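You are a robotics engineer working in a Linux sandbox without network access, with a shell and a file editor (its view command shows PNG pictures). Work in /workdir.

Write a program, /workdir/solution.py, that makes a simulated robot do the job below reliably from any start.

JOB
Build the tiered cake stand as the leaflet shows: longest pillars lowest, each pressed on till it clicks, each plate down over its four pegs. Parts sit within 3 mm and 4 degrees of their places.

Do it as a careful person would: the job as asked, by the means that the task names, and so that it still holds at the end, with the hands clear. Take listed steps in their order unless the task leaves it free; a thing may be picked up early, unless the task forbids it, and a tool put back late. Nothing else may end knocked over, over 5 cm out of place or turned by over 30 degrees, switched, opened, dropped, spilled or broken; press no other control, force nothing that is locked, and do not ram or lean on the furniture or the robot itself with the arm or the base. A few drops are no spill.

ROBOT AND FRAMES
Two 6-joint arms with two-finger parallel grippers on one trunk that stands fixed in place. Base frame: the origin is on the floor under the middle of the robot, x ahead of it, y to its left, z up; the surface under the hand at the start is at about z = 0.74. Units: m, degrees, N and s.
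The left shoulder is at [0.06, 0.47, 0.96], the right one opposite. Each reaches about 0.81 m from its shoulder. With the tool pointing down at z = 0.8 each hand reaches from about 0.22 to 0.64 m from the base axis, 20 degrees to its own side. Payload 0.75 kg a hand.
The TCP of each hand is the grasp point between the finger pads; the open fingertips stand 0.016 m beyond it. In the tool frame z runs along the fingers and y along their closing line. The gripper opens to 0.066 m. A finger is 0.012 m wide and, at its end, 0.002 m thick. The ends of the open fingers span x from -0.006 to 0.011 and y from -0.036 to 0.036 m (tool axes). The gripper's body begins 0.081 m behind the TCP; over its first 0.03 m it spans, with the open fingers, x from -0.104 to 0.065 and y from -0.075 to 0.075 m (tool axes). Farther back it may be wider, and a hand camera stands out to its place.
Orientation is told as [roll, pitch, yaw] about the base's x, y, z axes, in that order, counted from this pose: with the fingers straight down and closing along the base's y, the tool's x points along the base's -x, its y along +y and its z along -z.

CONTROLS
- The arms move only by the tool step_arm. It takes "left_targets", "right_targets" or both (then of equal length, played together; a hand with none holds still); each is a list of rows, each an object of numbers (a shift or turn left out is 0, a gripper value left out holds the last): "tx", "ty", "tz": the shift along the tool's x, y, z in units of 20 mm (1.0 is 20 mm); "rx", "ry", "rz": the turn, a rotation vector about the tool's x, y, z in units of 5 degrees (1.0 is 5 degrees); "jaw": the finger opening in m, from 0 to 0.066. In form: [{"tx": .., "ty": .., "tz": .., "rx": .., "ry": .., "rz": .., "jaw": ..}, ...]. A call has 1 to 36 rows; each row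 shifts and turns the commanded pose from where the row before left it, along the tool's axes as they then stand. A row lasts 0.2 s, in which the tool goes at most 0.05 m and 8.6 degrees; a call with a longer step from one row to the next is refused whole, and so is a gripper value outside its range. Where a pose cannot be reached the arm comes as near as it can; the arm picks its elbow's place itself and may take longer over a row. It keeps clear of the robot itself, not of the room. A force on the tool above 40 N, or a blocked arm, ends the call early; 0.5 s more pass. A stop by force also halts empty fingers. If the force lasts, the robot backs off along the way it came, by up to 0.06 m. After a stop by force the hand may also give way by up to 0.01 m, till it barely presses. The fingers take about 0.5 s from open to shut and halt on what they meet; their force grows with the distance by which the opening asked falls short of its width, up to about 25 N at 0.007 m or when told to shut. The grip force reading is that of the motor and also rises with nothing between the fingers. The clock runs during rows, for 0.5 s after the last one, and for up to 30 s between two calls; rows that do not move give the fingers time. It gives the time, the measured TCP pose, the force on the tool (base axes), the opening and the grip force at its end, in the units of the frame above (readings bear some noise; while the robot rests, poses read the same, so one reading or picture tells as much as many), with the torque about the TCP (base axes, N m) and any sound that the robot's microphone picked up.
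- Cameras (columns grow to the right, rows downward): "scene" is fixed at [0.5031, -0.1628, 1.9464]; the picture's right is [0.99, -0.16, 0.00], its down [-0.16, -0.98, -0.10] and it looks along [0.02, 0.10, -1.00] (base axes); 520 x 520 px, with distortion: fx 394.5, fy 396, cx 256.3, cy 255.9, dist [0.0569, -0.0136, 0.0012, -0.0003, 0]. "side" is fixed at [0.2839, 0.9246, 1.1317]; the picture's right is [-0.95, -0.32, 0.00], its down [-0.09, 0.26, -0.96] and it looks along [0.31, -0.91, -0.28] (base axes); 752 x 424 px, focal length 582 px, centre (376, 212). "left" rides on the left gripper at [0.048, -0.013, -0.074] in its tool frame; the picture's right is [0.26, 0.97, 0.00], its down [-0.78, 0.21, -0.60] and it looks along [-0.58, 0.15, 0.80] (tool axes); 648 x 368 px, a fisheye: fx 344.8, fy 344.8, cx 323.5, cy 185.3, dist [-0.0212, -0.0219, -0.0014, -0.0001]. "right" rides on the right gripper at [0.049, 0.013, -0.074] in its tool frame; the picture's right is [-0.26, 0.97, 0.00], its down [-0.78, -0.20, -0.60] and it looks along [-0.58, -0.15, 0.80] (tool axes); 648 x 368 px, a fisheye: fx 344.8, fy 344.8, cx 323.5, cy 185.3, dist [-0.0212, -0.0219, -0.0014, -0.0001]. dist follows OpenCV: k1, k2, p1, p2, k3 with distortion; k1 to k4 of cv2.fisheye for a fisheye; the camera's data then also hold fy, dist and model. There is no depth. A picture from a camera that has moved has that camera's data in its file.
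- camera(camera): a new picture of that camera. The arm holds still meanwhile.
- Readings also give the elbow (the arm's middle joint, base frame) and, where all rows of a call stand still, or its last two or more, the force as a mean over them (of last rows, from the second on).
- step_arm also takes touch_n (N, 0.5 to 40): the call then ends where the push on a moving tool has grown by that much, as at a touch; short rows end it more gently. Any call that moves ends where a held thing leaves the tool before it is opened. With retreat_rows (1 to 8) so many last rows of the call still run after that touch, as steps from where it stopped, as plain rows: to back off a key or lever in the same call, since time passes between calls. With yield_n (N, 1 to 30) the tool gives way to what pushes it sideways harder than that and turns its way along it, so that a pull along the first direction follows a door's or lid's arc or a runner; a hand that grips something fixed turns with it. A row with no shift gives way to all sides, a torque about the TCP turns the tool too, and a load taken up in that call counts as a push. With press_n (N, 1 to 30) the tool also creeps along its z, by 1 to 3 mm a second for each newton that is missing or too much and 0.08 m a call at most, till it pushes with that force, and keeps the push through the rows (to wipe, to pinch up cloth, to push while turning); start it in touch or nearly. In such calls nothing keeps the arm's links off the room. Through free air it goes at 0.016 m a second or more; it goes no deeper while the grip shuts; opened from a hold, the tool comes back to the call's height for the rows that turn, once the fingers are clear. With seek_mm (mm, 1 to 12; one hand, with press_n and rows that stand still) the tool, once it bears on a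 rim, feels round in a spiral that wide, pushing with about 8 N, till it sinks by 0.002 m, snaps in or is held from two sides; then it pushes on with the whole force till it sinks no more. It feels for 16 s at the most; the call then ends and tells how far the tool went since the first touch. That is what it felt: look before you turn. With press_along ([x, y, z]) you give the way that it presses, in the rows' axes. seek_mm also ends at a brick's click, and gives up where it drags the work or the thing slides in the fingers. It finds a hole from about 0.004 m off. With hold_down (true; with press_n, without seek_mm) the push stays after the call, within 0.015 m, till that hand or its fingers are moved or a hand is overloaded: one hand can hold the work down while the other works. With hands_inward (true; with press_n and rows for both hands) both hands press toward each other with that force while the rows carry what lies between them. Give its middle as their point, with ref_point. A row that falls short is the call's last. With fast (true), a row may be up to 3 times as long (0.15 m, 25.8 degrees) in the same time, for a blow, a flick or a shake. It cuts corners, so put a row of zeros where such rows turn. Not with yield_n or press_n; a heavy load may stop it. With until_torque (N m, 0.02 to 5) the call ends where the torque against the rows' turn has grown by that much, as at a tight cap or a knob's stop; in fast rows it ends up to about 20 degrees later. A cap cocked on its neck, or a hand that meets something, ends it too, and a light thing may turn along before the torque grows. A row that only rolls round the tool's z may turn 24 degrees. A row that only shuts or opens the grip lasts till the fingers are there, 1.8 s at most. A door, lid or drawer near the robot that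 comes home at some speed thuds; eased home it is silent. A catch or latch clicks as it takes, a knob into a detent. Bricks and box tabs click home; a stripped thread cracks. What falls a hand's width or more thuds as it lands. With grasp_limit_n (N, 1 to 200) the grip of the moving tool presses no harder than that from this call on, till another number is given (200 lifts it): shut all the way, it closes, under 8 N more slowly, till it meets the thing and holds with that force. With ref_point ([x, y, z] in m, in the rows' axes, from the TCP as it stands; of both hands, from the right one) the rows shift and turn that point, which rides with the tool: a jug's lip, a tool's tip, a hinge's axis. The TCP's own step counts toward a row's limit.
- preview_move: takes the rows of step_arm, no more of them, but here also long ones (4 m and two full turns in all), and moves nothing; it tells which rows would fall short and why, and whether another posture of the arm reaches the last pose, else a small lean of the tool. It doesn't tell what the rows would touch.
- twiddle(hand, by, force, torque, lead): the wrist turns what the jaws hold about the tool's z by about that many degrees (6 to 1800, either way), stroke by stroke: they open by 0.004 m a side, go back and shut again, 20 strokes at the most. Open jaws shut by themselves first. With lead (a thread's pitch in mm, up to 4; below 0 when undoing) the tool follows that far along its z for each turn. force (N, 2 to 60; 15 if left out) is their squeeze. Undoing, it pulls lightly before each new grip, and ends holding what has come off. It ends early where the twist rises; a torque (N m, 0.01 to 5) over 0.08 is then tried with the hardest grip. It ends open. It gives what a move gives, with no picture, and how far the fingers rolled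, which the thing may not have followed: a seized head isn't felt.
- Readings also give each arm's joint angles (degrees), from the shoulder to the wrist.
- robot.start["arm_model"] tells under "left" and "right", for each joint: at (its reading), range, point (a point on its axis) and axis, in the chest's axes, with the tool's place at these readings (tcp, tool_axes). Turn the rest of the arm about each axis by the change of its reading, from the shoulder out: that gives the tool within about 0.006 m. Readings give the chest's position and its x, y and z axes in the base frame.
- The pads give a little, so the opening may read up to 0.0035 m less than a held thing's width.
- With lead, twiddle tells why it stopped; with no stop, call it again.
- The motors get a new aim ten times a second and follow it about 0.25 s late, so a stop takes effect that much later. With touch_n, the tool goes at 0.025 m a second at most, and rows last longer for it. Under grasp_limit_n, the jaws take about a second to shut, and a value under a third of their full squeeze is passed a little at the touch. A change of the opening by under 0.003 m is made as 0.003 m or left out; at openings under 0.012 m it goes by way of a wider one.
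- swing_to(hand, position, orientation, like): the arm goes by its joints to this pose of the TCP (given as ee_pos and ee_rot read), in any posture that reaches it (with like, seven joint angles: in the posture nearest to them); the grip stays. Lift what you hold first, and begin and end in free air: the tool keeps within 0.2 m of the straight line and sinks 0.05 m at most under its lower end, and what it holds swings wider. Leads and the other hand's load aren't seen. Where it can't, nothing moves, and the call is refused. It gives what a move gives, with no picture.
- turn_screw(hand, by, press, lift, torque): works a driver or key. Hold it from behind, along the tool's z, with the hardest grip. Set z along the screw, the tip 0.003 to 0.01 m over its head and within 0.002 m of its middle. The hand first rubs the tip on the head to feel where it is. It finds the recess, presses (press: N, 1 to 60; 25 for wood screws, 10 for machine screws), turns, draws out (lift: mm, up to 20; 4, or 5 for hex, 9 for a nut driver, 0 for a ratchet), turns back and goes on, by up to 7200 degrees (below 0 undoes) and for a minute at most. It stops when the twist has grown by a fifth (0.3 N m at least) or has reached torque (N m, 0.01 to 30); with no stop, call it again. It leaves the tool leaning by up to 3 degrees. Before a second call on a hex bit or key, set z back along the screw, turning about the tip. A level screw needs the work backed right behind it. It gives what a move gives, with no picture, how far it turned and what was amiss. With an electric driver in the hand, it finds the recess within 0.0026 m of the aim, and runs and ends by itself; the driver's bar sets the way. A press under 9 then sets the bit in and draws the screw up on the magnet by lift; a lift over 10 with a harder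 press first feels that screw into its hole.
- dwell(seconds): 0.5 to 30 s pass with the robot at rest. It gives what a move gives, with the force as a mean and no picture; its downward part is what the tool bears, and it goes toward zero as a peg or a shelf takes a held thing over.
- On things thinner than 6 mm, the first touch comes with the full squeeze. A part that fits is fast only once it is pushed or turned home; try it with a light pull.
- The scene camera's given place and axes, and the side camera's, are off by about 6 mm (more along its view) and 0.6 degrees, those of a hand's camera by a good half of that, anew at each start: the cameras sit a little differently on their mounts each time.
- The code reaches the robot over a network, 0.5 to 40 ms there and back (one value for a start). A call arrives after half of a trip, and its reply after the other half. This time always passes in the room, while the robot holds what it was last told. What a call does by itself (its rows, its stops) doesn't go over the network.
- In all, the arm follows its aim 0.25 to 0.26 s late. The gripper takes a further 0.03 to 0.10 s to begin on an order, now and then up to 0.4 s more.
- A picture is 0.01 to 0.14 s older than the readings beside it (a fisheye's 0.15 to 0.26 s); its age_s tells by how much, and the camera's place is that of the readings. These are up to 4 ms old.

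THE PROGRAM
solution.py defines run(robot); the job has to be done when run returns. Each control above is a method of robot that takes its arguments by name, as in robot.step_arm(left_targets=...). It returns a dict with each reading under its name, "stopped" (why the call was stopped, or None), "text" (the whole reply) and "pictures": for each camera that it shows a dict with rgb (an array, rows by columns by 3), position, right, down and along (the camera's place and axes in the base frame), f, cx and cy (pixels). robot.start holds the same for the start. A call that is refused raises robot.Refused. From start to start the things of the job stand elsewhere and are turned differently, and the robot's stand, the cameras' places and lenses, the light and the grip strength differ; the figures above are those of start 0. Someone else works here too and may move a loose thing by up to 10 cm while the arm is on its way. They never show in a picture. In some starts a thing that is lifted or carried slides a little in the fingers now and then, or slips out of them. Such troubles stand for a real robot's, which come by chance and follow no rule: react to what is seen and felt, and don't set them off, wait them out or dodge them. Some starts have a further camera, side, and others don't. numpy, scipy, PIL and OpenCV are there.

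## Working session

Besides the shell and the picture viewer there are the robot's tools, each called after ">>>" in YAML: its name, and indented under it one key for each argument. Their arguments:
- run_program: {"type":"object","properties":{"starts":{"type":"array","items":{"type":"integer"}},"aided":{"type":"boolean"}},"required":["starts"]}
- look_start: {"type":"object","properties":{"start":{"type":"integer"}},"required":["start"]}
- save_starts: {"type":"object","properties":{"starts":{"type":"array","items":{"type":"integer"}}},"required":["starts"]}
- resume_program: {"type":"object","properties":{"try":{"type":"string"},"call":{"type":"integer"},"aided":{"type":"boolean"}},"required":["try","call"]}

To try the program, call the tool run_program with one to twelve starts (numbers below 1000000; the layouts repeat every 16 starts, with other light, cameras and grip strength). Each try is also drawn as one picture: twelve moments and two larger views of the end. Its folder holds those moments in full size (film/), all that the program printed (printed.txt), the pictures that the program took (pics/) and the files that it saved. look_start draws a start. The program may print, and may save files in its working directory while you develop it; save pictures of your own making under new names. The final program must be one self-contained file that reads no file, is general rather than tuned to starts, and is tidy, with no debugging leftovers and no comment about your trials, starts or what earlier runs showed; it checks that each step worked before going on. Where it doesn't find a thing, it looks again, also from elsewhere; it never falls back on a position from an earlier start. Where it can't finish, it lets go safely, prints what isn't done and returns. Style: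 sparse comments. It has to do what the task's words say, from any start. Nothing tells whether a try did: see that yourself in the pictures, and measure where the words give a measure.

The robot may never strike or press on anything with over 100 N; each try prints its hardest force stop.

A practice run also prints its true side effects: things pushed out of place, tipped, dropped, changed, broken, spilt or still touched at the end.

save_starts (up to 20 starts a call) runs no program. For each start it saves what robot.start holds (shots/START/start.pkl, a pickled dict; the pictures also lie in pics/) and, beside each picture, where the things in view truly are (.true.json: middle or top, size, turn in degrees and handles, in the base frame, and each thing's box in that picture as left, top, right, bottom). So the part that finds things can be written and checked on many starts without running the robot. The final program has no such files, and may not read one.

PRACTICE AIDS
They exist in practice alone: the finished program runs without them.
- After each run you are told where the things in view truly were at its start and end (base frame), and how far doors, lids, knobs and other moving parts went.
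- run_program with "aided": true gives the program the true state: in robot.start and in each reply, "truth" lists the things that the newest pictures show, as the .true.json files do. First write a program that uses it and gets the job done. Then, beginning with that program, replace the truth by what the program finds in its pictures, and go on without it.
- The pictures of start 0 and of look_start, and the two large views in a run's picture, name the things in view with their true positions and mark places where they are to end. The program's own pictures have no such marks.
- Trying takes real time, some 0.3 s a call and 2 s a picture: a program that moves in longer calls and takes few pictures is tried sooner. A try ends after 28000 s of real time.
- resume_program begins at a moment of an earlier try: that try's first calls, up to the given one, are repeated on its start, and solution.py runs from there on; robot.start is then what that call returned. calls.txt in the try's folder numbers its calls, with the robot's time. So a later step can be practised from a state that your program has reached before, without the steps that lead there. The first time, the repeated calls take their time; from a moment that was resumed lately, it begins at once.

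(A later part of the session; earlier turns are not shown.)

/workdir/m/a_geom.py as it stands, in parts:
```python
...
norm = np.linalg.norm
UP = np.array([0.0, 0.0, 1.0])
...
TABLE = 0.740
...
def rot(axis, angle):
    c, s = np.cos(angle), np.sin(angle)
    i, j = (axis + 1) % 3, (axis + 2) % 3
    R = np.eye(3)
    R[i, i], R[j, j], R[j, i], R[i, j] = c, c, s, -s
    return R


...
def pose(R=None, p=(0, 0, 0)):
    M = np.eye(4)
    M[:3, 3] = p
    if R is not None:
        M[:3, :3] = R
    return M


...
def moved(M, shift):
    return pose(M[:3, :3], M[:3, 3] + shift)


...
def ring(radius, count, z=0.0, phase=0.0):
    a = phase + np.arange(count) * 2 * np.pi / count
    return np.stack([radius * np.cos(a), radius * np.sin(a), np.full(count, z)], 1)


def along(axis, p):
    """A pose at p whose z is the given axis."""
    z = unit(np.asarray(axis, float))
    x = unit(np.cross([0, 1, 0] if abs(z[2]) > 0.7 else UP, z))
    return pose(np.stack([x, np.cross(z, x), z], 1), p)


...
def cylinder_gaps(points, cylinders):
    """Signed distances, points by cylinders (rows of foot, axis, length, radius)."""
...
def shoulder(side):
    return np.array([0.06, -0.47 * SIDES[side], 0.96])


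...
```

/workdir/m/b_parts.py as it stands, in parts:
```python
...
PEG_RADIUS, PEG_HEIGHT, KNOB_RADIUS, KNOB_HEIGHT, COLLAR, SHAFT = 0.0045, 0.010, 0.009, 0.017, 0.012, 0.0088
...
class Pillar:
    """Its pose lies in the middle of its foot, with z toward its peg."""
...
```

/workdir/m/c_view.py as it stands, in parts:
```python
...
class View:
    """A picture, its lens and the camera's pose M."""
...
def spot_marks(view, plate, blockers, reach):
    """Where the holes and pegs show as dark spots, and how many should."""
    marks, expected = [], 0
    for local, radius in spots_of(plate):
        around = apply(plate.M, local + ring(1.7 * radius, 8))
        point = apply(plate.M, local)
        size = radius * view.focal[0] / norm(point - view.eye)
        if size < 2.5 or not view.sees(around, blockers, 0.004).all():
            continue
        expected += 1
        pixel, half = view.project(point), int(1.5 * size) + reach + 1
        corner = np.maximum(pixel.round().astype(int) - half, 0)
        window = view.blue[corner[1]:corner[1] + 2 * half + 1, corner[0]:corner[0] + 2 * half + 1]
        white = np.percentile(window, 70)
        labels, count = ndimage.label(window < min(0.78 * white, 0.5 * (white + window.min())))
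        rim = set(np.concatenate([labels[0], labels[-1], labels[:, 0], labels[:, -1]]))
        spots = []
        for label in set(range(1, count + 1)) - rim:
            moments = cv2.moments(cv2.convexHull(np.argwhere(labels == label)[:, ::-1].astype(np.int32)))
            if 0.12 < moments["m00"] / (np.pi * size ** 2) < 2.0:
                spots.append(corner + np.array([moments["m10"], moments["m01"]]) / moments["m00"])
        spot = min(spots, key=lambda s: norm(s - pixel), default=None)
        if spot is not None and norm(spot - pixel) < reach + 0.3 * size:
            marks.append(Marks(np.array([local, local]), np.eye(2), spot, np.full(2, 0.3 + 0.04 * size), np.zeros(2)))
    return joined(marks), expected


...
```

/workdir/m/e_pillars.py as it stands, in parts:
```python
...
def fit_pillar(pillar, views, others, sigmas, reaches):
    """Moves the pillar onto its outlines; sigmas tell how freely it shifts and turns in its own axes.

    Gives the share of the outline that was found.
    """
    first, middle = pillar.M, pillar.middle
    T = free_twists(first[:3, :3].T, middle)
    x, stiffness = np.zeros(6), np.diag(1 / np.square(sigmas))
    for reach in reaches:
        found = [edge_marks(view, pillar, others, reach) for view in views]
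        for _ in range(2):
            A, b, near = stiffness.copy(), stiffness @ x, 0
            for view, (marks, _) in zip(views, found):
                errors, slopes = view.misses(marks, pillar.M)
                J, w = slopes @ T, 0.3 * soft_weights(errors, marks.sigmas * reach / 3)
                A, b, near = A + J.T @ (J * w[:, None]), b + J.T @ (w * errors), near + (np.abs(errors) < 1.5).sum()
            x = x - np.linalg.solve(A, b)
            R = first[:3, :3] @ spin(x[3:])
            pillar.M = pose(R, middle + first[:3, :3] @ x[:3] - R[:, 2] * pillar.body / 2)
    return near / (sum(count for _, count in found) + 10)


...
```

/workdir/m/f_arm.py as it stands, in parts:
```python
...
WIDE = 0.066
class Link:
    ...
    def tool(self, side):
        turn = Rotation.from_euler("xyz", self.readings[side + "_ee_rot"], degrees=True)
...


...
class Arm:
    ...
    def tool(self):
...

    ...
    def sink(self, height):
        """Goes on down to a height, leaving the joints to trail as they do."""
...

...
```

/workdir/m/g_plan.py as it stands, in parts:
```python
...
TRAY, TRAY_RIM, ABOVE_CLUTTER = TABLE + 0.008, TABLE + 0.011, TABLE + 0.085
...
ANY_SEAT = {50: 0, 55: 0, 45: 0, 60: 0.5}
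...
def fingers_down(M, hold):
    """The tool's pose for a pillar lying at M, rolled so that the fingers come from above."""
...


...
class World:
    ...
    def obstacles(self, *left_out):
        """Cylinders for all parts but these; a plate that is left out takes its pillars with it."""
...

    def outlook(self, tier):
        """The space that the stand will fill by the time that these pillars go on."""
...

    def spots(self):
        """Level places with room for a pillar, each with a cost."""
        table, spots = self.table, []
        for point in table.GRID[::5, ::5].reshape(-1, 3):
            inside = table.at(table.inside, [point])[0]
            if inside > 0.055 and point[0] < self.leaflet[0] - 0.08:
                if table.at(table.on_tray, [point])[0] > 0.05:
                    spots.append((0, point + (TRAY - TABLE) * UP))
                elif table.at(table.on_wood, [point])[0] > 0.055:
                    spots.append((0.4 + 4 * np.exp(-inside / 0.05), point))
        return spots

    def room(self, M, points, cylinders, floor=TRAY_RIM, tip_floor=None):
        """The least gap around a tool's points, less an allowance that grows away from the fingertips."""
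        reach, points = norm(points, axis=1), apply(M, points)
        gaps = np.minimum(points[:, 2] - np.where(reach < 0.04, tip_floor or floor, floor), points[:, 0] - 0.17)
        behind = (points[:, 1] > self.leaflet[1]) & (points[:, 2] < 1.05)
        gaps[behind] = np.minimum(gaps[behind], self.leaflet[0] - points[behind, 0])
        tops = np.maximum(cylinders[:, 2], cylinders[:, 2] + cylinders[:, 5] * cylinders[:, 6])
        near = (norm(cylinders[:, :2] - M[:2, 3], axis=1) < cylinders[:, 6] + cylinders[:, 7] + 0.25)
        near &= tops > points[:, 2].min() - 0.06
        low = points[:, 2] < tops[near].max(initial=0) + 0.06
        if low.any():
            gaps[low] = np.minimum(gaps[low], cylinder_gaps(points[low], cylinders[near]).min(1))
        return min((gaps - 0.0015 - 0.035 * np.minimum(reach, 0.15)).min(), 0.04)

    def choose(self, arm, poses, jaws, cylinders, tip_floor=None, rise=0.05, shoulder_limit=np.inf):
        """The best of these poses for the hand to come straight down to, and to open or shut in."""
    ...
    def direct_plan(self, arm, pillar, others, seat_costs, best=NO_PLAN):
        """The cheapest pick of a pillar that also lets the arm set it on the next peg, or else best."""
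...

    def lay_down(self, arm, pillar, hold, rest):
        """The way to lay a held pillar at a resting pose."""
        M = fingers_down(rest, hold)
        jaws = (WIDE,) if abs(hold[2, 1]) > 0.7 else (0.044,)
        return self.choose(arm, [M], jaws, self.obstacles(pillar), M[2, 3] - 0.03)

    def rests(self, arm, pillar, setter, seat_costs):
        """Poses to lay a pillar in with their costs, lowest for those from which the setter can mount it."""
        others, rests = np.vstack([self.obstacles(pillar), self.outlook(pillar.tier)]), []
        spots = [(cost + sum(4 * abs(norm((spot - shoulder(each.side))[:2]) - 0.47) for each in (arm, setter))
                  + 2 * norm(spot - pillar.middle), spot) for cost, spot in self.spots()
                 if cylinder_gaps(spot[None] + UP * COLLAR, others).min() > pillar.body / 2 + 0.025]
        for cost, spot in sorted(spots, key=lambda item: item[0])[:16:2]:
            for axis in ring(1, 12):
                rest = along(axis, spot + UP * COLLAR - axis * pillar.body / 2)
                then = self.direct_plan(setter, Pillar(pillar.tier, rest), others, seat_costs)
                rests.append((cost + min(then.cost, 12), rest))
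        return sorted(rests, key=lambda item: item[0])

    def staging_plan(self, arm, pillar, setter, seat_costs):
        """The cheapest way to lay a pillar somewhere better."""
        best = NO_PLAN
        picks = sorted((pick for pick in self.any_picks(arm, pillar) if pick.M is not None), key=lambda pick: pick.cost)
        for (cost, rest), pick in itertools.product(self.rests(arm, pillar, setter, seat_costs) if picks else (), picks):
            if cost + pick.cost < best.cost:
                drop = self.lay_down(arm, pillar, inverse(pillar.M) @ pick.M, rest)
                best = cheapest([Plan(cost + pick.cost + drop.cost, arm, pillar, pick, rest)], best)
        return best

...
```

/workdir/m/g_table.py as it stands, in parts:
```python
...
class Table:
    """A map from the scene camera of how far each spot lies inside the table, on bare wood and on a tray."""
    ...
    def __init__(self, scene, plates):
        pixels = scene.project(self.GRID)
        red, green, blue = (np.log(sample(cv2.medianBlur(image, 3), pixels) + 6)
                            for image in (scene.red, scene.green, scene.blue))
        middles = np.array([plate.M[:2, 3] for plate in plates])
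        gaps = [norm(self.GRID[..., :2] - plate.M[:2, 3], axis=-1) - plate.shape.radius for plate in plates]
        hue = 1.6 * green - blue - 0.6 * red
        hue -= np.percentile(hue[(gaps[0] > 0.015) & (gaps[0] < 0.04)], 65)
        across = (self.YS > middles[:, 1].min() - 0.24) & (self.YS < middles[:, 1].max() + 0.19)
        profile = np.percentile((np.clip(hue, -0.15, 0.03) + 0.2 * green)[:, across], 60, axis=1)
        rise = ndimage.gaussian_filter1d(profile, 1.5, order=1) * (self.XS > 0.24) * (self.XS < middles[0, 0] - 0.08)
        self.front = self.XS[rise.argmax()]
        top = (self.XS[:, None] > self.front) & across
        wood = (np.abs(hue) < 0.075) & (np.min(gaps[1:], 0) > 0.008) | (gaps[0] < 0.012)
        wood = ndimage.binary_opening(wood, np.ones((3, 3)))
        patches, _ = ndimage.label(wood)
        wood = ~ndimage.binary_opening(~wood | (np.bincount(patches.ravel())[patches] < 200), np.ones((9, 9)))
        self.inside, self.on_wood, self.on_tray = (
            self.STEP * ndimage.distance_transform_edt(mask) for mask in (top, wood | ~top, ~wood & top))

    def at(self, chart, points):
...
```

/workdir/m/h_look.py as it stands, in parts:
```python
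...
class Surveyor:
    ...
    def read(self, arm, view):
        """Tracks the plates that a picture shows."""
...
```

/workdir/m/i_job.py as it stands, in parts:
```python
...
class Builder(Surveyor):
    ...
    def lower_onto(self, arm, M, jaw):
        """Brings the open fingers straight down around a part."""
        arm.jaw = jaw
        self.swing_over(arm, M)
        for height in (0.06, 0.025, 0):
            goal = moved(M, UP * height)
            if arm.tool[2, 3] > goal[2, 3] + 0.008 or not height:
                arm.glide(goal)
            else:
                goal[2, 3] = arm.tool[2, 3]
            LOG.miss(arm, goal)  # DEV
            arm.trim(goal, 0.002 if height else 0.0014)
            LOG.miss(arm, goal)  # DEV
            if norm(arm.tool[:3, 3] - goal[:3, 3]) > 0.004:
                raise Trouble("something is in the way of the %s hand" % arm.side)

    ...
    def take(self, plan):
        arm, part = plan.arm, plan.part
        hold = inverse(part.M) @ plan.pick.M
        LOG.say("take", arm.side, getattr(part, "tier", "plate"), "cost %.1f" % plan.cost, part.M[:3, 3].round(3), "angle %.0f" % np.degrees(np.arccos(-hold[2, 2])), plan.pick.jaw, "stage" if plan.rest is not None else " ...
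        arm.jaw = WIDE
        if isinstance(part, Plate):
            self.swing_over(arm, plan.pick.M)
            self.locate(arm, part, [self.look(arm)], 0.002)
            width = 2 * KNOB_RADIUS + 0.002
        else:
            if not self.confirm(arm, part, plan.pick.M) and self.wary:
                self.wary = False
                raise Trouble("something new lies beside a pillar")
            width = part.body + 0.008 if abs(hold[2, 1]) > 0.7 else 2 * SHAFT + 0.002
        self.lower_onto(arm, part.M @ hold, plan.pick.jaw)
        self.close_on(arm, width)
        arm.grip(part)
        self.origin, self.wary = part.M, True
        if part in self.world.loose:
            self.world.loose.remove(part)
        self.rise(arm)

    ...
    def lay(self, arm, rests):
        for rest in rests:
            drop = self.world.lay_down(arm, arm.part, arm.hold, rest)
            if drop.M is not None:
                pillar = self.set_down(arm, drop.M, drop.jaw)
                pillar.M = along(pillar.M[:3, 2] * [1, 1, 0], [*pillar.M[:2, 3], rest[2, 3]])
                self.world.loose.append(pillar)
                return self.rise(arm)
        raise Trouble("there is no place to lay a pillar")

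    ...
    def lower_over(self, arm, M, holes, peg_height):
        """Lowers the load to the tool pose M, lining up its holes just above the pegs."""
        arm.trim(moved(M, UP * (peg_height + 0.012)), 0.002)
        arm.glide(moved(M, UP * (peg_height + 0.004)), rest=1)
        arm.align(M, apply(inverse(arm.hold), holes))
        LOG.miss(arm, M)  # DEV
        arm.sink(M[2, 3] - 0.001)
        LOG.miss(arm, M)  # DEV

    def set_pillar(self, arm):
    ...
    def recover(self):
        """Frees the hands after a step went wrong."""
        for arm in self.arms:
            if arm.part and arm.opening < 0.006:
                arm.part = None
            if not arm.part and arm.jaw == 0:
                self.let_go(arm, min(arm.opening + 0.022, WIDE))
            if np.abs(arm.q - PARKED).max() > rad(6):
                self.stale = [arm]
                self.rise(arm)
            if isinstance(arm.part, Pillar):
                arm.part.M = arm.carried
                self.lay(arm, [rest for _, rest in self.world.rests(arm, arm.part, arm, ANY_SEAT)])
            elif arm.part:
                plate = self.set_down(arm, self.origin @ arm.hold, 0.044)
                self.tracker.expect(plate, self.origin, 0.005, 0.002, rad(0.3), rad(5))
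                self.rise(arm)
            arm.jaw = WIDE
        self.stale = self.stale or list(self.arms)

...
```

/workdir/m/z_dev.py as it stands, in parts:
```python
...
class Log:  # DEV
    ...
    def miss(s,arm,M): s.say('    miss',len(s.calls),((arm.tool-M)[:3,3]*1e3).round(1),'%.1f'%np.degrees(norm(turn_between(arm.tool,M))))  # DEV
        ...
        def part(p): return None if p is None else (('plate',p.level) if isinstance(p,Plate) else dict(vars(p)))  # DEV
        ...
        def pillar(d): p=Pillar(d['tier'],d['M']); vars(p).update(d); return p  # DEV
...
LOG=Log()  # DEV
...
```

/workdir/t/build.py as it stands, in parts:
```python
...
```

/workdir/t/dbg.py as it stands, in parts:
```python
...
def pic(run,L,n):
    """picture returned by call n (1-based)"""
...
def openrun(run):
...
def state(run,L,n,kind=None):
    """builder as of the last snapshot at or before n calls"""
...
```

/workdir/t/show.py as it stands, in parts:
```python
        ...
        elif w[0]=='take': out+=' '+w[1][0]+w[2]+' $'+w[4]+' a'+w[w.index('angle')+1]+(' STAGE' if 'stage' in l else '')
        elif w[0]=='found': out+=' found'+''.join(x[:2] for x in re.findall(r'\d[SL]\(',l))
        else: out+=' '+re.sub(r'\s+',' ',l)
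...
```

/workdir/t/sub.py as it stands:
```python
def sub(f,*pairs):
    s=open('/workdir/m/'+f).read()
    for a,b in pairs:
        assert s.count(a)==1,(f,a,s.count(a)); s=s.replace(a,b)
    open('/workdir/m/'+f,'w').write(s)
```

```bash
cd /workdir; python3 - <<'E'
exec(open('t/sub.py').read())
sub('c_view.py',('ring(1.7 * radius, 8)','ring(1.3 * radius, 8)'))
sub('g_table.py',('.min() - 0.24) & (self.YS < middles[:, 1].max() + 0.19)','.min() - 0.29) & (self.YS < middles[:, 1].max() + 0.22)'))
s=open('m/g_plan.py').read()
a=s.index('    def spots(self)'); b=s.index('    def room(self')
s=s[:a]+'''    def spots(self, pillar, others):
        """Level places with room to lay a pillar: their costs, and the middle and axis that it would have."""
        table, axes = self.table, ring(1, 6, phase=0.01) @ rot(2, 0)
        grid = table.GRID[::3, ::3].reshape(-1, 3)
        grid = grid[(table.at(table.inside, grid) > 0.035) & (grid[:, 0] < self.leaflet[0] - 0.08)]
        middles, axes = np.repeat(grid, 6, 0), np.tile(ring(1, 12)[:6], (len(grid), 1))
        lines = middles[:, None] + axes[:, None] * np.linspace(-0.5, 0.5, 3)[:, None] * (pillar.body + 0.01)
        inside, on_tray, on_wood = (table.at(chart, lines).min(1) for chart in (table.inside, table.on_tray, table.on_wood))
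        lift = UP * (COLLAR + (TRAY - TABLE) * (on_tray > 0))[:, None]
        gaps = cylinder_gaps((lines + lift[:, None]).reshape(-1, 3), others).reshape(len(lines), -1).min(1) - COLLAR
        costs = 3 * np.exp(-gaps / 0.012) + (on_tray == 0) * (0.4 + 5 * np.exp(-inside / 0.04))
        good = (inside > 0.035) & (np.maximum(on_tray, on_wood) > 0.02) & (gaps > 0.01)
        return costs[good], (middles + lift)[good], axes[good]

'''.replace("table, axes = self.table, ring(1, 6, phase=0.01) @ rot(2, 0)","table = self.table")+s[b:]
a=s.index('    def lay_down(self'); b=s.index('    def staging_plan(self')
s=s[:a]+'''    def lay_down(self, arm, pillar, hold, rest):
        """The way to bring a held pillar to a resting pose."""
        M = rest @ hold if abs(rest[2, 2]) > 0.7 else fingers_down(rest, hold)
        jaws = (WIDE,) if abs(hold[2, 1]) > 0.7 else (0.044, 0.036)
        return self.choose(arm, [M], jaws, self.obstacles(pillar), M[2, 3] - 0.03)

    def rests(self, arm, pillar, setter, seat_costs):
        """Poses to lay a pillar in with their costs, lowest for those from which the setter can mount it."""
        others, rests = np.vstack([self.obstacles(pillar), self.outlook(pillar.tier)]), []
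        costs, middles, axes = self.spots(pillar, others)
        costs += 2 * norm(middles - pillar.middle, axis=1)
        costs += sum(4 * np.abs(norm((middles - shoulder(each.side))[:, :2], axis=1) - 0.47) for each in (arm, setter))
        for _ in range(min(len(costs), 50)):
            best = costs.argmin()
            for axis in (axes[best], -axes[best]):
                rest = along(axis, middles[best] - axis * pillar.body / 2)
                then = self.direct_plan(setter, Pillar(pillar.tier, rest), others, seat_costs)
                rests.append((costs[best] + min(then.cost, 12), rest))
            costs[(norm(middles - middles[best], axis=1) < 0.04) & (axes @ axes[best] > 0.99)] = np.inf
        return sorted((rest for rest in rests if rest[0] < np.inf), key=lambda rest: rest[0])

'''+s[b:]
open('m/g_plan.py','w').write(s)
sub('i_job.py',
('self.origin, self.wary = part.M, True','self.origin, self.wary = arm.carried, True'),
('''                pillar.M = along(pillar.M[:3, 2] * [1, 1, 0], [*pillar.M[:2, 3], rest[2, 3]])
''','''                axis = UP if pillar.standing else pillar.M[:3, 2] * [1, 1, 0]
                pillar.M = along(axis, [*pillar.M[:2, 3], rest[2, 3]])
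'''),
('self.world.rests(arm, arm.part, arm, ANY_SEAT)])','self.world.rests(arm, arm.part, arm, ANY_SEAT)] + [self.origin])'),
('if norm(arm.tool[:3, 3] - goal[:3, 3]) > 0.004:','if norm((arm.tool - goal)[:3, 3] * [1, 1, 0.6]) > 0.0045:'),
('''        arm.sink(M[2, 3] - 0.001)
        LOG.miss(arm, M)  # DEV
''','''        for _ in range(2):
            if arm.tool[2, 3] > M[2, 3] + peg_height - 0.003:
                arm.sink(M[2, 3] + peg_height - 0.006)
                LOG.miss(arm, M)  # DEV
        if arm.tool[2, 3] < M[2, 3] + peg_height - 0.001:
            arm.sink(M[2, 3] - 0.001)
        LOG.miss(arm, M)  # DEV
'''))
E
python3 - <<'E'
exec(open('/workdir/t/dbg.py').read())
for r,n in (('019_start16',127),('019_start18',158)):
    run,L=openrun(r); b=state(run,L,n); arm=b.arms[0]; w=b.world
    k=[i+1 for i,c in enumerate(L['calls']) if c['name']=='camera' and 'scene' in c['r']['pictures']][0]; sc=View(pic(run,L,k)); sc.M=moved(sc.M,b.scene_shift); w.table=Table(sc,state(run,L,36,'step').plates)
    t0=time.time(); R=w.rests(arm,arm.part,arm,ANY_SEAT); print(len(R),time.time()-t0,[(round(c,1),r[:3,3].round(2),round(w.lay_down(arm,arm.part,arm.hold,r).cost,1)) for c,r in R[:6]])
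E
```

```text
100 1.0402865409851074 [(np.float64(2.6), array([ 0.46, -0.37,  0.76]), np.float64(1.0)), (np.float64(2.9), array([ 0.48, -0.19,  0.75]), np.float64(1.1)), (np.float64(2.9), array([ 0.48, -0.35,  0.76]), np.float64(1.5)), (np.float64(2.9), array([ 0.4 , -0.13,  0.75]), np.float64(2.7)), (np.float64(3.0), array([ 0.69, -0.16,  0.75]), np.float64(1.2)), (np.float64(3.0), array([ 0.66, -0.13,  0.75]), np.float64(0.7))]
100 0.43797922134399414 [(np.float64(1.7), array([ 0.49, -0.17,  0.76]), np.float64(0.4)), (np.float64(1.9), array([ 0.49, -0.21,  0.76]), np.float64(1.6)), (np.float64(1.9), array([ 0.52, -0.18,  0.76]), np.float64(0.6)), (np.float64(3.5), array([ 0.69, -0.45,  0.75]), np.float64(0.9)), (np.float64(3.5), array([ 0.7 , -0.48,  0.75]), np.float64(0.8)), (np.float64(3.7), array([ 0.71, -0.43,  0.75]), inf)]
```

```bash
cd /workdir; python3 t/build.py "troubles=4"
```

```text
2085 lines
```

>>> run_program:
  starts: [32,33,34]
  aided: true

```text
start 32: the program ran to its end; ended at 1309 s after 703 calls; force stops 0; side effects: none; picture: runs/020_start32/film.png
truly, at the start (base frame, m): cake stand base middle [0.552, -0.077, 0.754], turned -91.0 degrees; large cake plate middle [0.595, -0.361, 0.759], turned -87.0 degrees; medium cake plate middle [0.631, 0.215, 0.759], turned -88.0 degrees; small cake plate middle [0.463, 0.299, 0.77], turned -84.0 degrees; long pillar middle [0.446, -0.278, 0.76], turned -123.0 degrees; long pillar middle [0.462, -0.337, 0.789], turned -87.0 degrees; long pillar middle [0.465, -0.397, 0.789], turned -87.0 degrees; long pillar middle [0.525, -0.535, 0.752], turned -4.0 degrees; medium pillar middle [0.404, -0.28, 0.782], turned -87.0 degrees; medium pillar middle [0.407,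 -0.34, 0.782], turned -87.0 degrees; medium pillar middle [0.471, -0.479, 0.76], turned 162.0 degrees; medium pillar middle [0.407, -0.444, 0.761], turned 27.0 degrees; short pillar middle [0.462, 0.19, 0.76], turned 91.0 degrees; short pillar middle [0.563, 0.092, 0.757], turned -97.0 degrees; short pillar middle [0.347, 0.2, 0.752], turned -6.0 degrees; short pillar middle [0.392, 0.074, 0.752], turned -138.0 degrees
truly, at the end (base frame, m): cake stand base middle [0.528, -0.046, 0.754], turned -90.0 degrees; large cake plate middle [0.528, -0.045, 0.843], turned -135.0 degrees; medium cake plate middle [0.527, -0.044, 0.908], turned -90.0 degrees; small cake plate middle [0.528, -0.044, 0.97], turned -45.0 degrees; long pillar middle [0.478, -0.097, 0.799], turned -100.0 degrees; long pillar middle [0.58, -0.096, 0.799], turned -143.0 degrees; long pillar middle [0.579, 0.006, 0.799], turned -145.0 degrees; long pillar middle [0.477, 0.005, 0.799], turned -170.0 degrees; medium pillar middle [0.582, -0.044, 0.871], turned 52.0 degrees; medium pillar middle [0.528, 0.009, 0.871], turned -3.0 degrees; medium pillar middle [0.528, -0.099, 0.871], turned -76.0 degrees; medium pillar middle [0.474, -0.045, 0.871], turned 166.0 degrees; short pillar middle [0.502, -0.019, 0.929], turned 176.0 degrees; short pillar middle [0.553, -0.018, 0.929], turned 74.0 degrees; short pillar middle [0.553, -0.069, 0.929], turned -18.0 degrees; short pillar middle [0.502, -0.07, 0.929], turned 86.0 degrees
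Trying again: a long pillar is not where it was
Trying again: the pillar does not lie in the hand as it should
Trying again: the left hand did not get a proper hold

start 33: the program ran to its end; ended at 537 s after 263 calls; force stops 3, the hardest at 47 N; side effects: cs right is still touched; picture: runs/020_start33/film.png
truly, at the start (base frame, m): cake stand base middle [0.472, -0.048, 0.754], turned -88.0 degrees; large cake plate middle [0.495, -0.325, 0.759], turned -90.0 degrees; medium cake plate middle [0.538, 0.324, 0.759], turned -89.0 degrees; small cake plate middle [0.375, 0.386, 0.77], turned -89.0 degrees; long pillar middle [0.353, -0.223, 0.76], turned -87.0 degrees; long pillar middle [0.386, -0.481, 0.752], turned 6.0 degrees; long pillar middle [0.33, -0.411, 0.76], turned 46.0 degrees; long pillar middle [0.364, -0.415, 0.789], turned -90.0 degrees; medium pillar middle [0.355, -0.337, 0.76], turned 121.0 degrees; medium pillar middle [0.308, -0.295, 0.782], turned -90.0 degrees; medium pillar middle [0.308, -0.355, 0.782], turned -90.0 degrees; medium pillar middle [0.31, -0.481, 0.752], turned -14.0 degrees; short pillar middle [0.407, 0.278, 0.775], turned -89.0 degrees; short pillar middle [0.416, 0.171, 0.757], turned -84.0 degrees; short pillar middle [0.356, 0.277, 0.76], turned -33.0 degrees; short pillar middle [0.306, 0.163, 0.752], turned -127.0 degrees
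truly, at the end (base frame, m): cake stand base middle [0.472, -0.048, 0.754], turned -88.0 degrees; large cake plate middle [0.495, -0.325, 0.759], turned -90.0 degrees; medium cake plate middle [0.538, 0.324, 0.759], turned -89.0 degrees; small cake plate middle [0.375, 0.386, 0.77], turned -89.0 degrees; long pillar middle [0.42, 0.002, 0.799], turned -59.0 degrees; long pillar middle [0.386, -0.481, 0.752], turned 6.0 degrees; long pillar middle [0.524, -0.097, 0.799], turned -164.0 degrees; long pillar middle [0.521, 0.005, 0.799], turned -82.0 degrees; medium pillar middle [0.355, -0.338, 0.76], turned 121.0 degrees; medium pillar middle [0.308, -0.295, 0.782], turned -90.0 degrees; medium pillar middle [0.308, -0.355, 0.782], turned -90.0 degrees; medium pillar middle [0.31, -0.481, 0.752], turned -14.0 degrees; short pillar middle [0.407, 0.278, 0.775], turned -89.0 degrees; short pillar middle [0.416, 0.171, 0.757], turned -84.0 degrees; short pillar middle [0.356, 0.277, 0.76], turned -33.0 degrees; short pillar middle [0.306, 0.163, 0.752], turned -127.0 degrees
Trying again: the pillar does not lie in the hand as it should
Trying again: the right arm was stopped: stopped in row 2 (right hand): the force on the tool passed its limit at 47 N (the readings are from after the stop); the commanded pose is now the measured one
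Trying again: the right arm was stopped: stopped in row 3 (right hand): the force on the tool passed its limit at 44 N (the readings are from after the stop); the commanded pose is now the measured one
Trying again: the right arm was stopped: stopped in row 3 (right hand): the force on the tool passed its limit at 44 N (the readings are from after the stop); the commanded pose is now the measured one

start 34: the program ran to its end; ended at 274 s after 127 calls; force stops 0; side effects: none; picture: runs/020_start34/film.png
truly, at the start (base frame, m): cake stand base middle [0.59, 0.023, 0.754], turned -86.0 degrees; large cake plate middle [0.645, -0.275, 0.759], turned -90.0 degrees; medium cake plate middle [0.665, 0.314, 0.759], turned -89.0 degrees; small cake plate middle [0.502, 0.377, 0.77], turned -89.0 degrees; long pillar middle [0.514, -0.185, 0.789], turned -90.0 degrees; long pillar middle [0.514, -0.245, 0.789], turned -90.0 degrees; long pillar middle [0.54, -0.451, 0.752], turned -103.0 degrees; long pillar middle [0.488, -0.426, 0.757], turned -150.0 degrees; medium pillar middle [0.458, -0.185, 0.782], turned -90.0 degrees; medium pillar middle [0.518, -0.357, 0.76], turned 63.0 degrees; medium pillar middle [0.517, -0.305, 0.76], turned 41.0 degrees; medium pillar middle [0.458, -0.365, 0.782], turned -90.0 degrees; short pillar middle [0.507, 0.28, 0.76], turned 26.0 degrees; short pillar middle [0.572, 0.226, 0.76], turned 60.0 degrees; short pillar middle [0.657, 0.423, 0.76], turned 57.0 degrees; short pillar middle [0.492, 0.213, 0.76], turned -24.0 degrees
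truly, at the end (base frame, m): cake stand base middle [0.527, -0.009, 0.754], turned -92.0 degrees; large cake plate middle [0.645, -0.275, 0.759], turned -90.0 degrees; medium cake plate middle [0.665, 0.314, 0.759], turned -89.0 degrees; small cake plate middle [0.502, 0.377, 0.77], turned -89.0 degrees; long pillar middle [0.514, -0.185, 0.789], turned -90.0 degrees; long pillar middle [0.514, -0.245, 0.789], turned -90.0 degrees; long pillar middle [0.54, -0.451, 0.752], turned -103.0 degrees; long pillar middle [0.488, -0.426, 0.757], turned -150.0 degrees; medium pillar middle [0.458, -0.185, 0.782], turned -90.0 degrees; medium pillar middle [0.518, -0.357, 0.76], turned 63.0 degrees; medium pillar middle [0.517, -0.305, 0.76], turned 41.0 degrees; medium pillar middle [0.458, -0.365, 0.782], turned -90.0 degrees; short pillar middle [0.507, 0.28, 0.76], turned 26.0 degrees; short pillar middle [0.572, 0.226, 0.76], turned 60.0 degrees; short pillar middle [0.657, 0.423, 0.76], turned 57.0 degrees; short pillar middle [0.492, 0.213, 0.76], turned -24.0 degrees
Trying again: a long pillar is not where it was
Trying again: a long pillar is not where it was
Trying again: a long pillar is not where it was
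Trying again: a long pillar is not where it was
```

```bash
cd /workdir; sed -i "s/elif w\[0\]=='found'/elif w[0]=='hang': out+=' H'+w[2][0]\n        elif w[0]=='missing': out+=' '+('' if '[0, 0, 0]' in l else l[:18])+'shift'+re.sub(r'\\\\s+',' ',l[l.rindex('['):])\n        elif w[0]=='plate': out+=' lies'+l[l.index(']')+1:].replace('  ',' ')\n        elif w[0]=='found'/" t/show.py; python3 t/show.py 020
```

```text
== 020_start32

0/0s Fo v F0 v v v v v v v F3 v Fo v v v v found2L2L2L2L found0S0S0L1S1L0L1S1L shift[-0.025 0.035 0. ]
33/68s l2 $3.3 a135 STAGE v c0.63[-0.2,-0.7,-0.1]
51/118s l2 $2.1 a90 STAGE v c0.62[0.7,-1.,-0.1]
68/153s drag right [-0.026 0.035 -0. ] cost 0.8 F0 v v
91/191s drag right [ 0.017 -0.01 -0. ] cost 1.0 F3 v
108/215s r0 $0.4 a50 c0.54[0.9,-1.5,0.2] h49.9 v h49.9 0.2 -0.8!
142/271s r0 $0.1 a50 c0.63[1.2,-0.7,0.4] h50.3 h50.1 -1.2 -2.1!
166/315s r0 $2.7 a90 STAGE v c0.69[2.2,-2.1,-0.4]
181/355s r0 $0.3 a50 v c0.08[3.5,-0.9,-0.1] strange48 TROUBLE 183 a long pillar is not where it was
183/363s v v v v v v v found0L1S1L0L1S1L shift[0. 0. 0.]
200/394s r0 $0.2 a50 v c0.67[-0.1,-0.1,0.,] h50.6 v h50.6 0.0 -1.2!
229/451s r0 $2.8 a90 STAGE v c0.73[-0.1,-0.3,-0.1]
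244/489s r0 $0.6 a55 v c0.71[-0.9,-0.1,0.4] h55.0 h55.0 -1.7!
264/528s rplate $0.4 a20 HT HT -0.6 -0.5 v lies [3.5 3.3 1.3 1.4] 3.2
295/577s r1 $0.1 a50 c0.77[-0.7,-0.3,0.3] h49.3 v h49.6 7.2 h51.6 1.9 1.9 0.2 -8.2!
337/646s r1 $0.1 a50 c0.78[-0.4,0.,0.4] h49.3 h49.3 0.4 -0.4!
363/689s r1 $1.3 a50 v c0.63[0.5,-1.4,-0.1] h52.1 F1 h52.3 -1.6 -2.1 -6.8 TROUBLE 396 the pillar does not lie in the hand as it should
396/740s v v v v found1L1L v found1L1L shift[0. 0. 0.]
416/785s r1 $0.1 a50 v c0.77[-0.3,-0.7,0.2] h50.3 F1 h50.3 -1.9!
438/826s r1 $0.7 a50 v c0.63[-0.4,-0.8,0.2] h51.0 h51.0 -0.2 -0.6!
465/874s lplate $1.9 a40 HT HT -1.3 -1.3 v lies [-1.9 -1.9 -2.1 -2.1] 1.1
494/930s l2 $0.6 a50 v c0.69[2.9,-2.7,-0.1] h49.5 v h49.5 -0.5 0.8 -0.3 -0.5 -1.3!
523/977s l2 $1.2 a50 v c0.75[1.2,0.3,0.,] h50.1 h50.4 2.3 2.0 2.3 1.4 1.2 0.7 0.2 h42.1 1.0 0.9 0.1!
567/1047s l2 $1.3 a60 v c0.66[0.4,-1.3,0.1] TROUBLE 576 the left hand did not get a proper hold
576/1064s v v v v found2L2L shift[0. 0. 0.]
589/1090s l2 $1.5 a65 v c0.65[0.5,-0.5,0.3] h66.7 v h67.5 0.0 -0.7!
616/1142s l2 $5.1 a60 STAGE v c0.54[-0.4,-0.1,-0.,]
634/1184s l2 $0.3 a50 v c0.58[6.5,-1.8,-0.1] h49.4 h50.2 7.0 h49.9 -0.6 -1.5!
665/1233s v lplate $1.1 a45 v HT HT 2.0 0.7 v lies [-1.5 -1.8 -0.9 -0.6] 0.6
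== 020_start33

0/0s F0 v F0 v v v v v v v F3 v v v v v v found2L2S2L2L found0S1L1S1S0L1L0L0L shift[0. 0. 0.]
34/67s r0 $0.2 a50 c0.76[0.7,-0.1,0.7] h49.8 v h49.8 2.8 2.5 2.2 -1.0 -3.3!
65/133s r0 $0.2 a50 v c0.75[-0.7,-1.5,-0.2] h49.3 v h49.3 1.4 0.3!
93/187s r0 $0.2 a50 F1 v c0.67[-5.1,-5.1,-0.1] h49.1 h51.3 -1.5 -1.3 -1.8 -2.4 -6.6 TROUBLE 126 the pillar does not lie in the hand as it should
126/241s v v v v v v v found1S1S1L0L0L0L v v v v v v found2S2L2L2L missing [-1, 1, 0]shift[0. 0. 0.]
168/340s r0 $0.2 a50 v c0.64[-0.2,0.7,-0.1] h49.4 h49.4 2.3 2.1 1.7 1.3 -5.6!
201/404s r0 $2.7 a60 STAGE v c0.66[0.5,-0.6,-0.2] TROUBLE 211 the right arm was stopped: stopped in row 2 (right hand): the force on the tool passed its limit at 47 N (the readings are from after the stop); the commanded pose is now the measured one
211/425s v v v v v F1 v found1S1L1S1L0L shift[0. 0. 0.]
227/455s r0 $2.7 a60 STAGE v c0.60[0.3,-0.4,-0.2] TROUBLE 238 the right arm was stopped: stopped in row 3 (right hand): the force on the tool passed its limit at 44 N (the readings are from after the stop); the commanded pose is now the measured one
238/479s v v v v v v found1L1L0L1S1S shift[0. 0. 0.]
254/511s r0 $2.7 a60 STAGE v c0.65[0.4,-0.5,-0.2] TROUBLE 263 the right arm was stopped: stopped in row 3 (right hand): the force on the tool passed its limit at 44 N (the readings are from after the stop); the commanded pose is now the measured one
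== 020_start34

0/0s F0 v v Fo v v v v v v F3 v v v F3 v v found2L2L2L2L found0S0L1S1L0L1L1S0S shift[-0.07 -0.03 0. ]
32/66s drag right [-0.035 -0.015 0. ] cost 1.3 v
51/110s drag right [-0.038 -0.01 -0. ] cost 1.3 F0 v F0 v v
71/139s r0 $0.7 a50 c0.46[1.1,-0.5,-0.,] TROUBLE 74 a long pillar is not where it was
74/149s v v v v v v v found1S0S1L1L0L0L1S0S shift[0. 0. 0.]
91/183s r0 $0.7 a50 c0.48[-1.,-1.,0.2] TROUBLE 93 a long pillar is not where it was
93/195s v v v v v v found0S0L1S1L1L0S0L1S shift[0. 0. 0.]
108/225s r0 $0.7 a50 c0.47[0.1,-1.,0.1] TROUBLE 110 a long pillar is not where it was
110/233s v v v v v v found0S1S1L1L1S0L0L0S shift[0. 0. 0.]
125/264s r0 $0.7 a50 c0.47[-0.2,-1.4,0.1] TROUBLE 127 a long pillar is not where it was
```

```bash
cd /workdir && ls m t runs | head -120 && wc -l m/* && cat t/show.py
```

```text
m:
a_geom.py
b_parts.py
c_view.py
d_track.py
e_pillars.py
f_arm.py
g_plan.py
g_table.py
h_look.py
i_job.py
z_dev.py

runs:
002_start10
003_start0
004_start4
005_start14
005_start9
006_start9
007_start9
008_start9
009_start9
010_start9
011_start16
011_start17
011_start18
011_start19
011_start20
011_start21
011_start22
011_start23
012_start24
012_start25
012_start26
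012_start27
012_start28
012_start29
012_start30
012_start31
013_start25
014_start25
015_start25
016_start25
017_start25
018_start25
019_start16
019_start17
019_start18
019_start19
020_start32
020_start33
020_start34

t:
build.py
cache
cache.py
cal.py
common.py
dbg.py
det.py
det2.py
det3.py
exp1.py
exp2.py
fails.py
fing.py
fing2.py
fing3.py
fing4.py
g1.py
geo.py
geo2.py
held.py
held2.py
lag.py
lag2.py
look.py
map.py
ov.py
plan.py
plan2.py
prof.py
res.py
sh1.py
sh2.py
show.py
sub.py
top.py
trace.py
tune.py
   189 m/a_geom.py
    71 m/b_parts.py
   254 m/c_view.py
   178 m/d_track.py
   216 m/e_pillars.py
   212 m/f_arm.py
   319 m/g_plan.py
    32 m/g_table.py
   218 m/h_look.py
   357 m/i_job.py
    36 m/z_dev.py
  2082 total
import sys,re,glob
for d in sys.argv[1:]:
  for f in sorted(glob.glob('/workdir/runs/%s*/log.txt'%d)):
    print('==',f.split('/')[-2]); out=''
    for l in open(f):
        l=l.strip(); w=l.split()
        if not w or w[0] in('view','miss','confirm','closed','held','press','track'):
            if not w: continue
            if w[0]=='track' and w[2]=='False': out+=' F%s'%w[3][1]
            if w[0]=='view': out+=' v'
            if w[0]=='confirm': out+=' c'+l[l.index('share')+6:][:4]+re.sub(r'\s+',',',l[l.index('['):].replace('[ ','['))+('' if w[7]=='0' else ' strange'+w[7])
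            if w[0]=='held': out+=' h'+w[5]
            if w[0]=='press': out+=' '+w[2]+('!' if 'snap' in l else '')
            continue
        if w[0]=='STEP': out+='\n%s/%.0fs'%(w[1],float(w[3]))
        elif w[0]=='take': out+=' '+w[1][0]+w[2]+' $'+w[4]+' a'+w[w.index('angle')+1]+(' STAGE' if 'stage' in l else '')
        elif w[0]=='hang': out+=' H'+w[2][0]
        elif w[0]=='missing': out+=' '+('' if '[0, 0, 0]' in l else l[:18])+'shift'+re.sub(r'\s+',' ',l[l.rindex('['):])
        elif w[0]=='plate': out+=' lies'+l[l.index(']')+1:].replace('  ',' ')
        elif w[0]=='found': out+=' found'+''.join(x[:2] for x in re.findall(r'\d[SL]\(',l))
        else: out+=' '+re.sub(r'\s+',' ',l)
    print(out)
```

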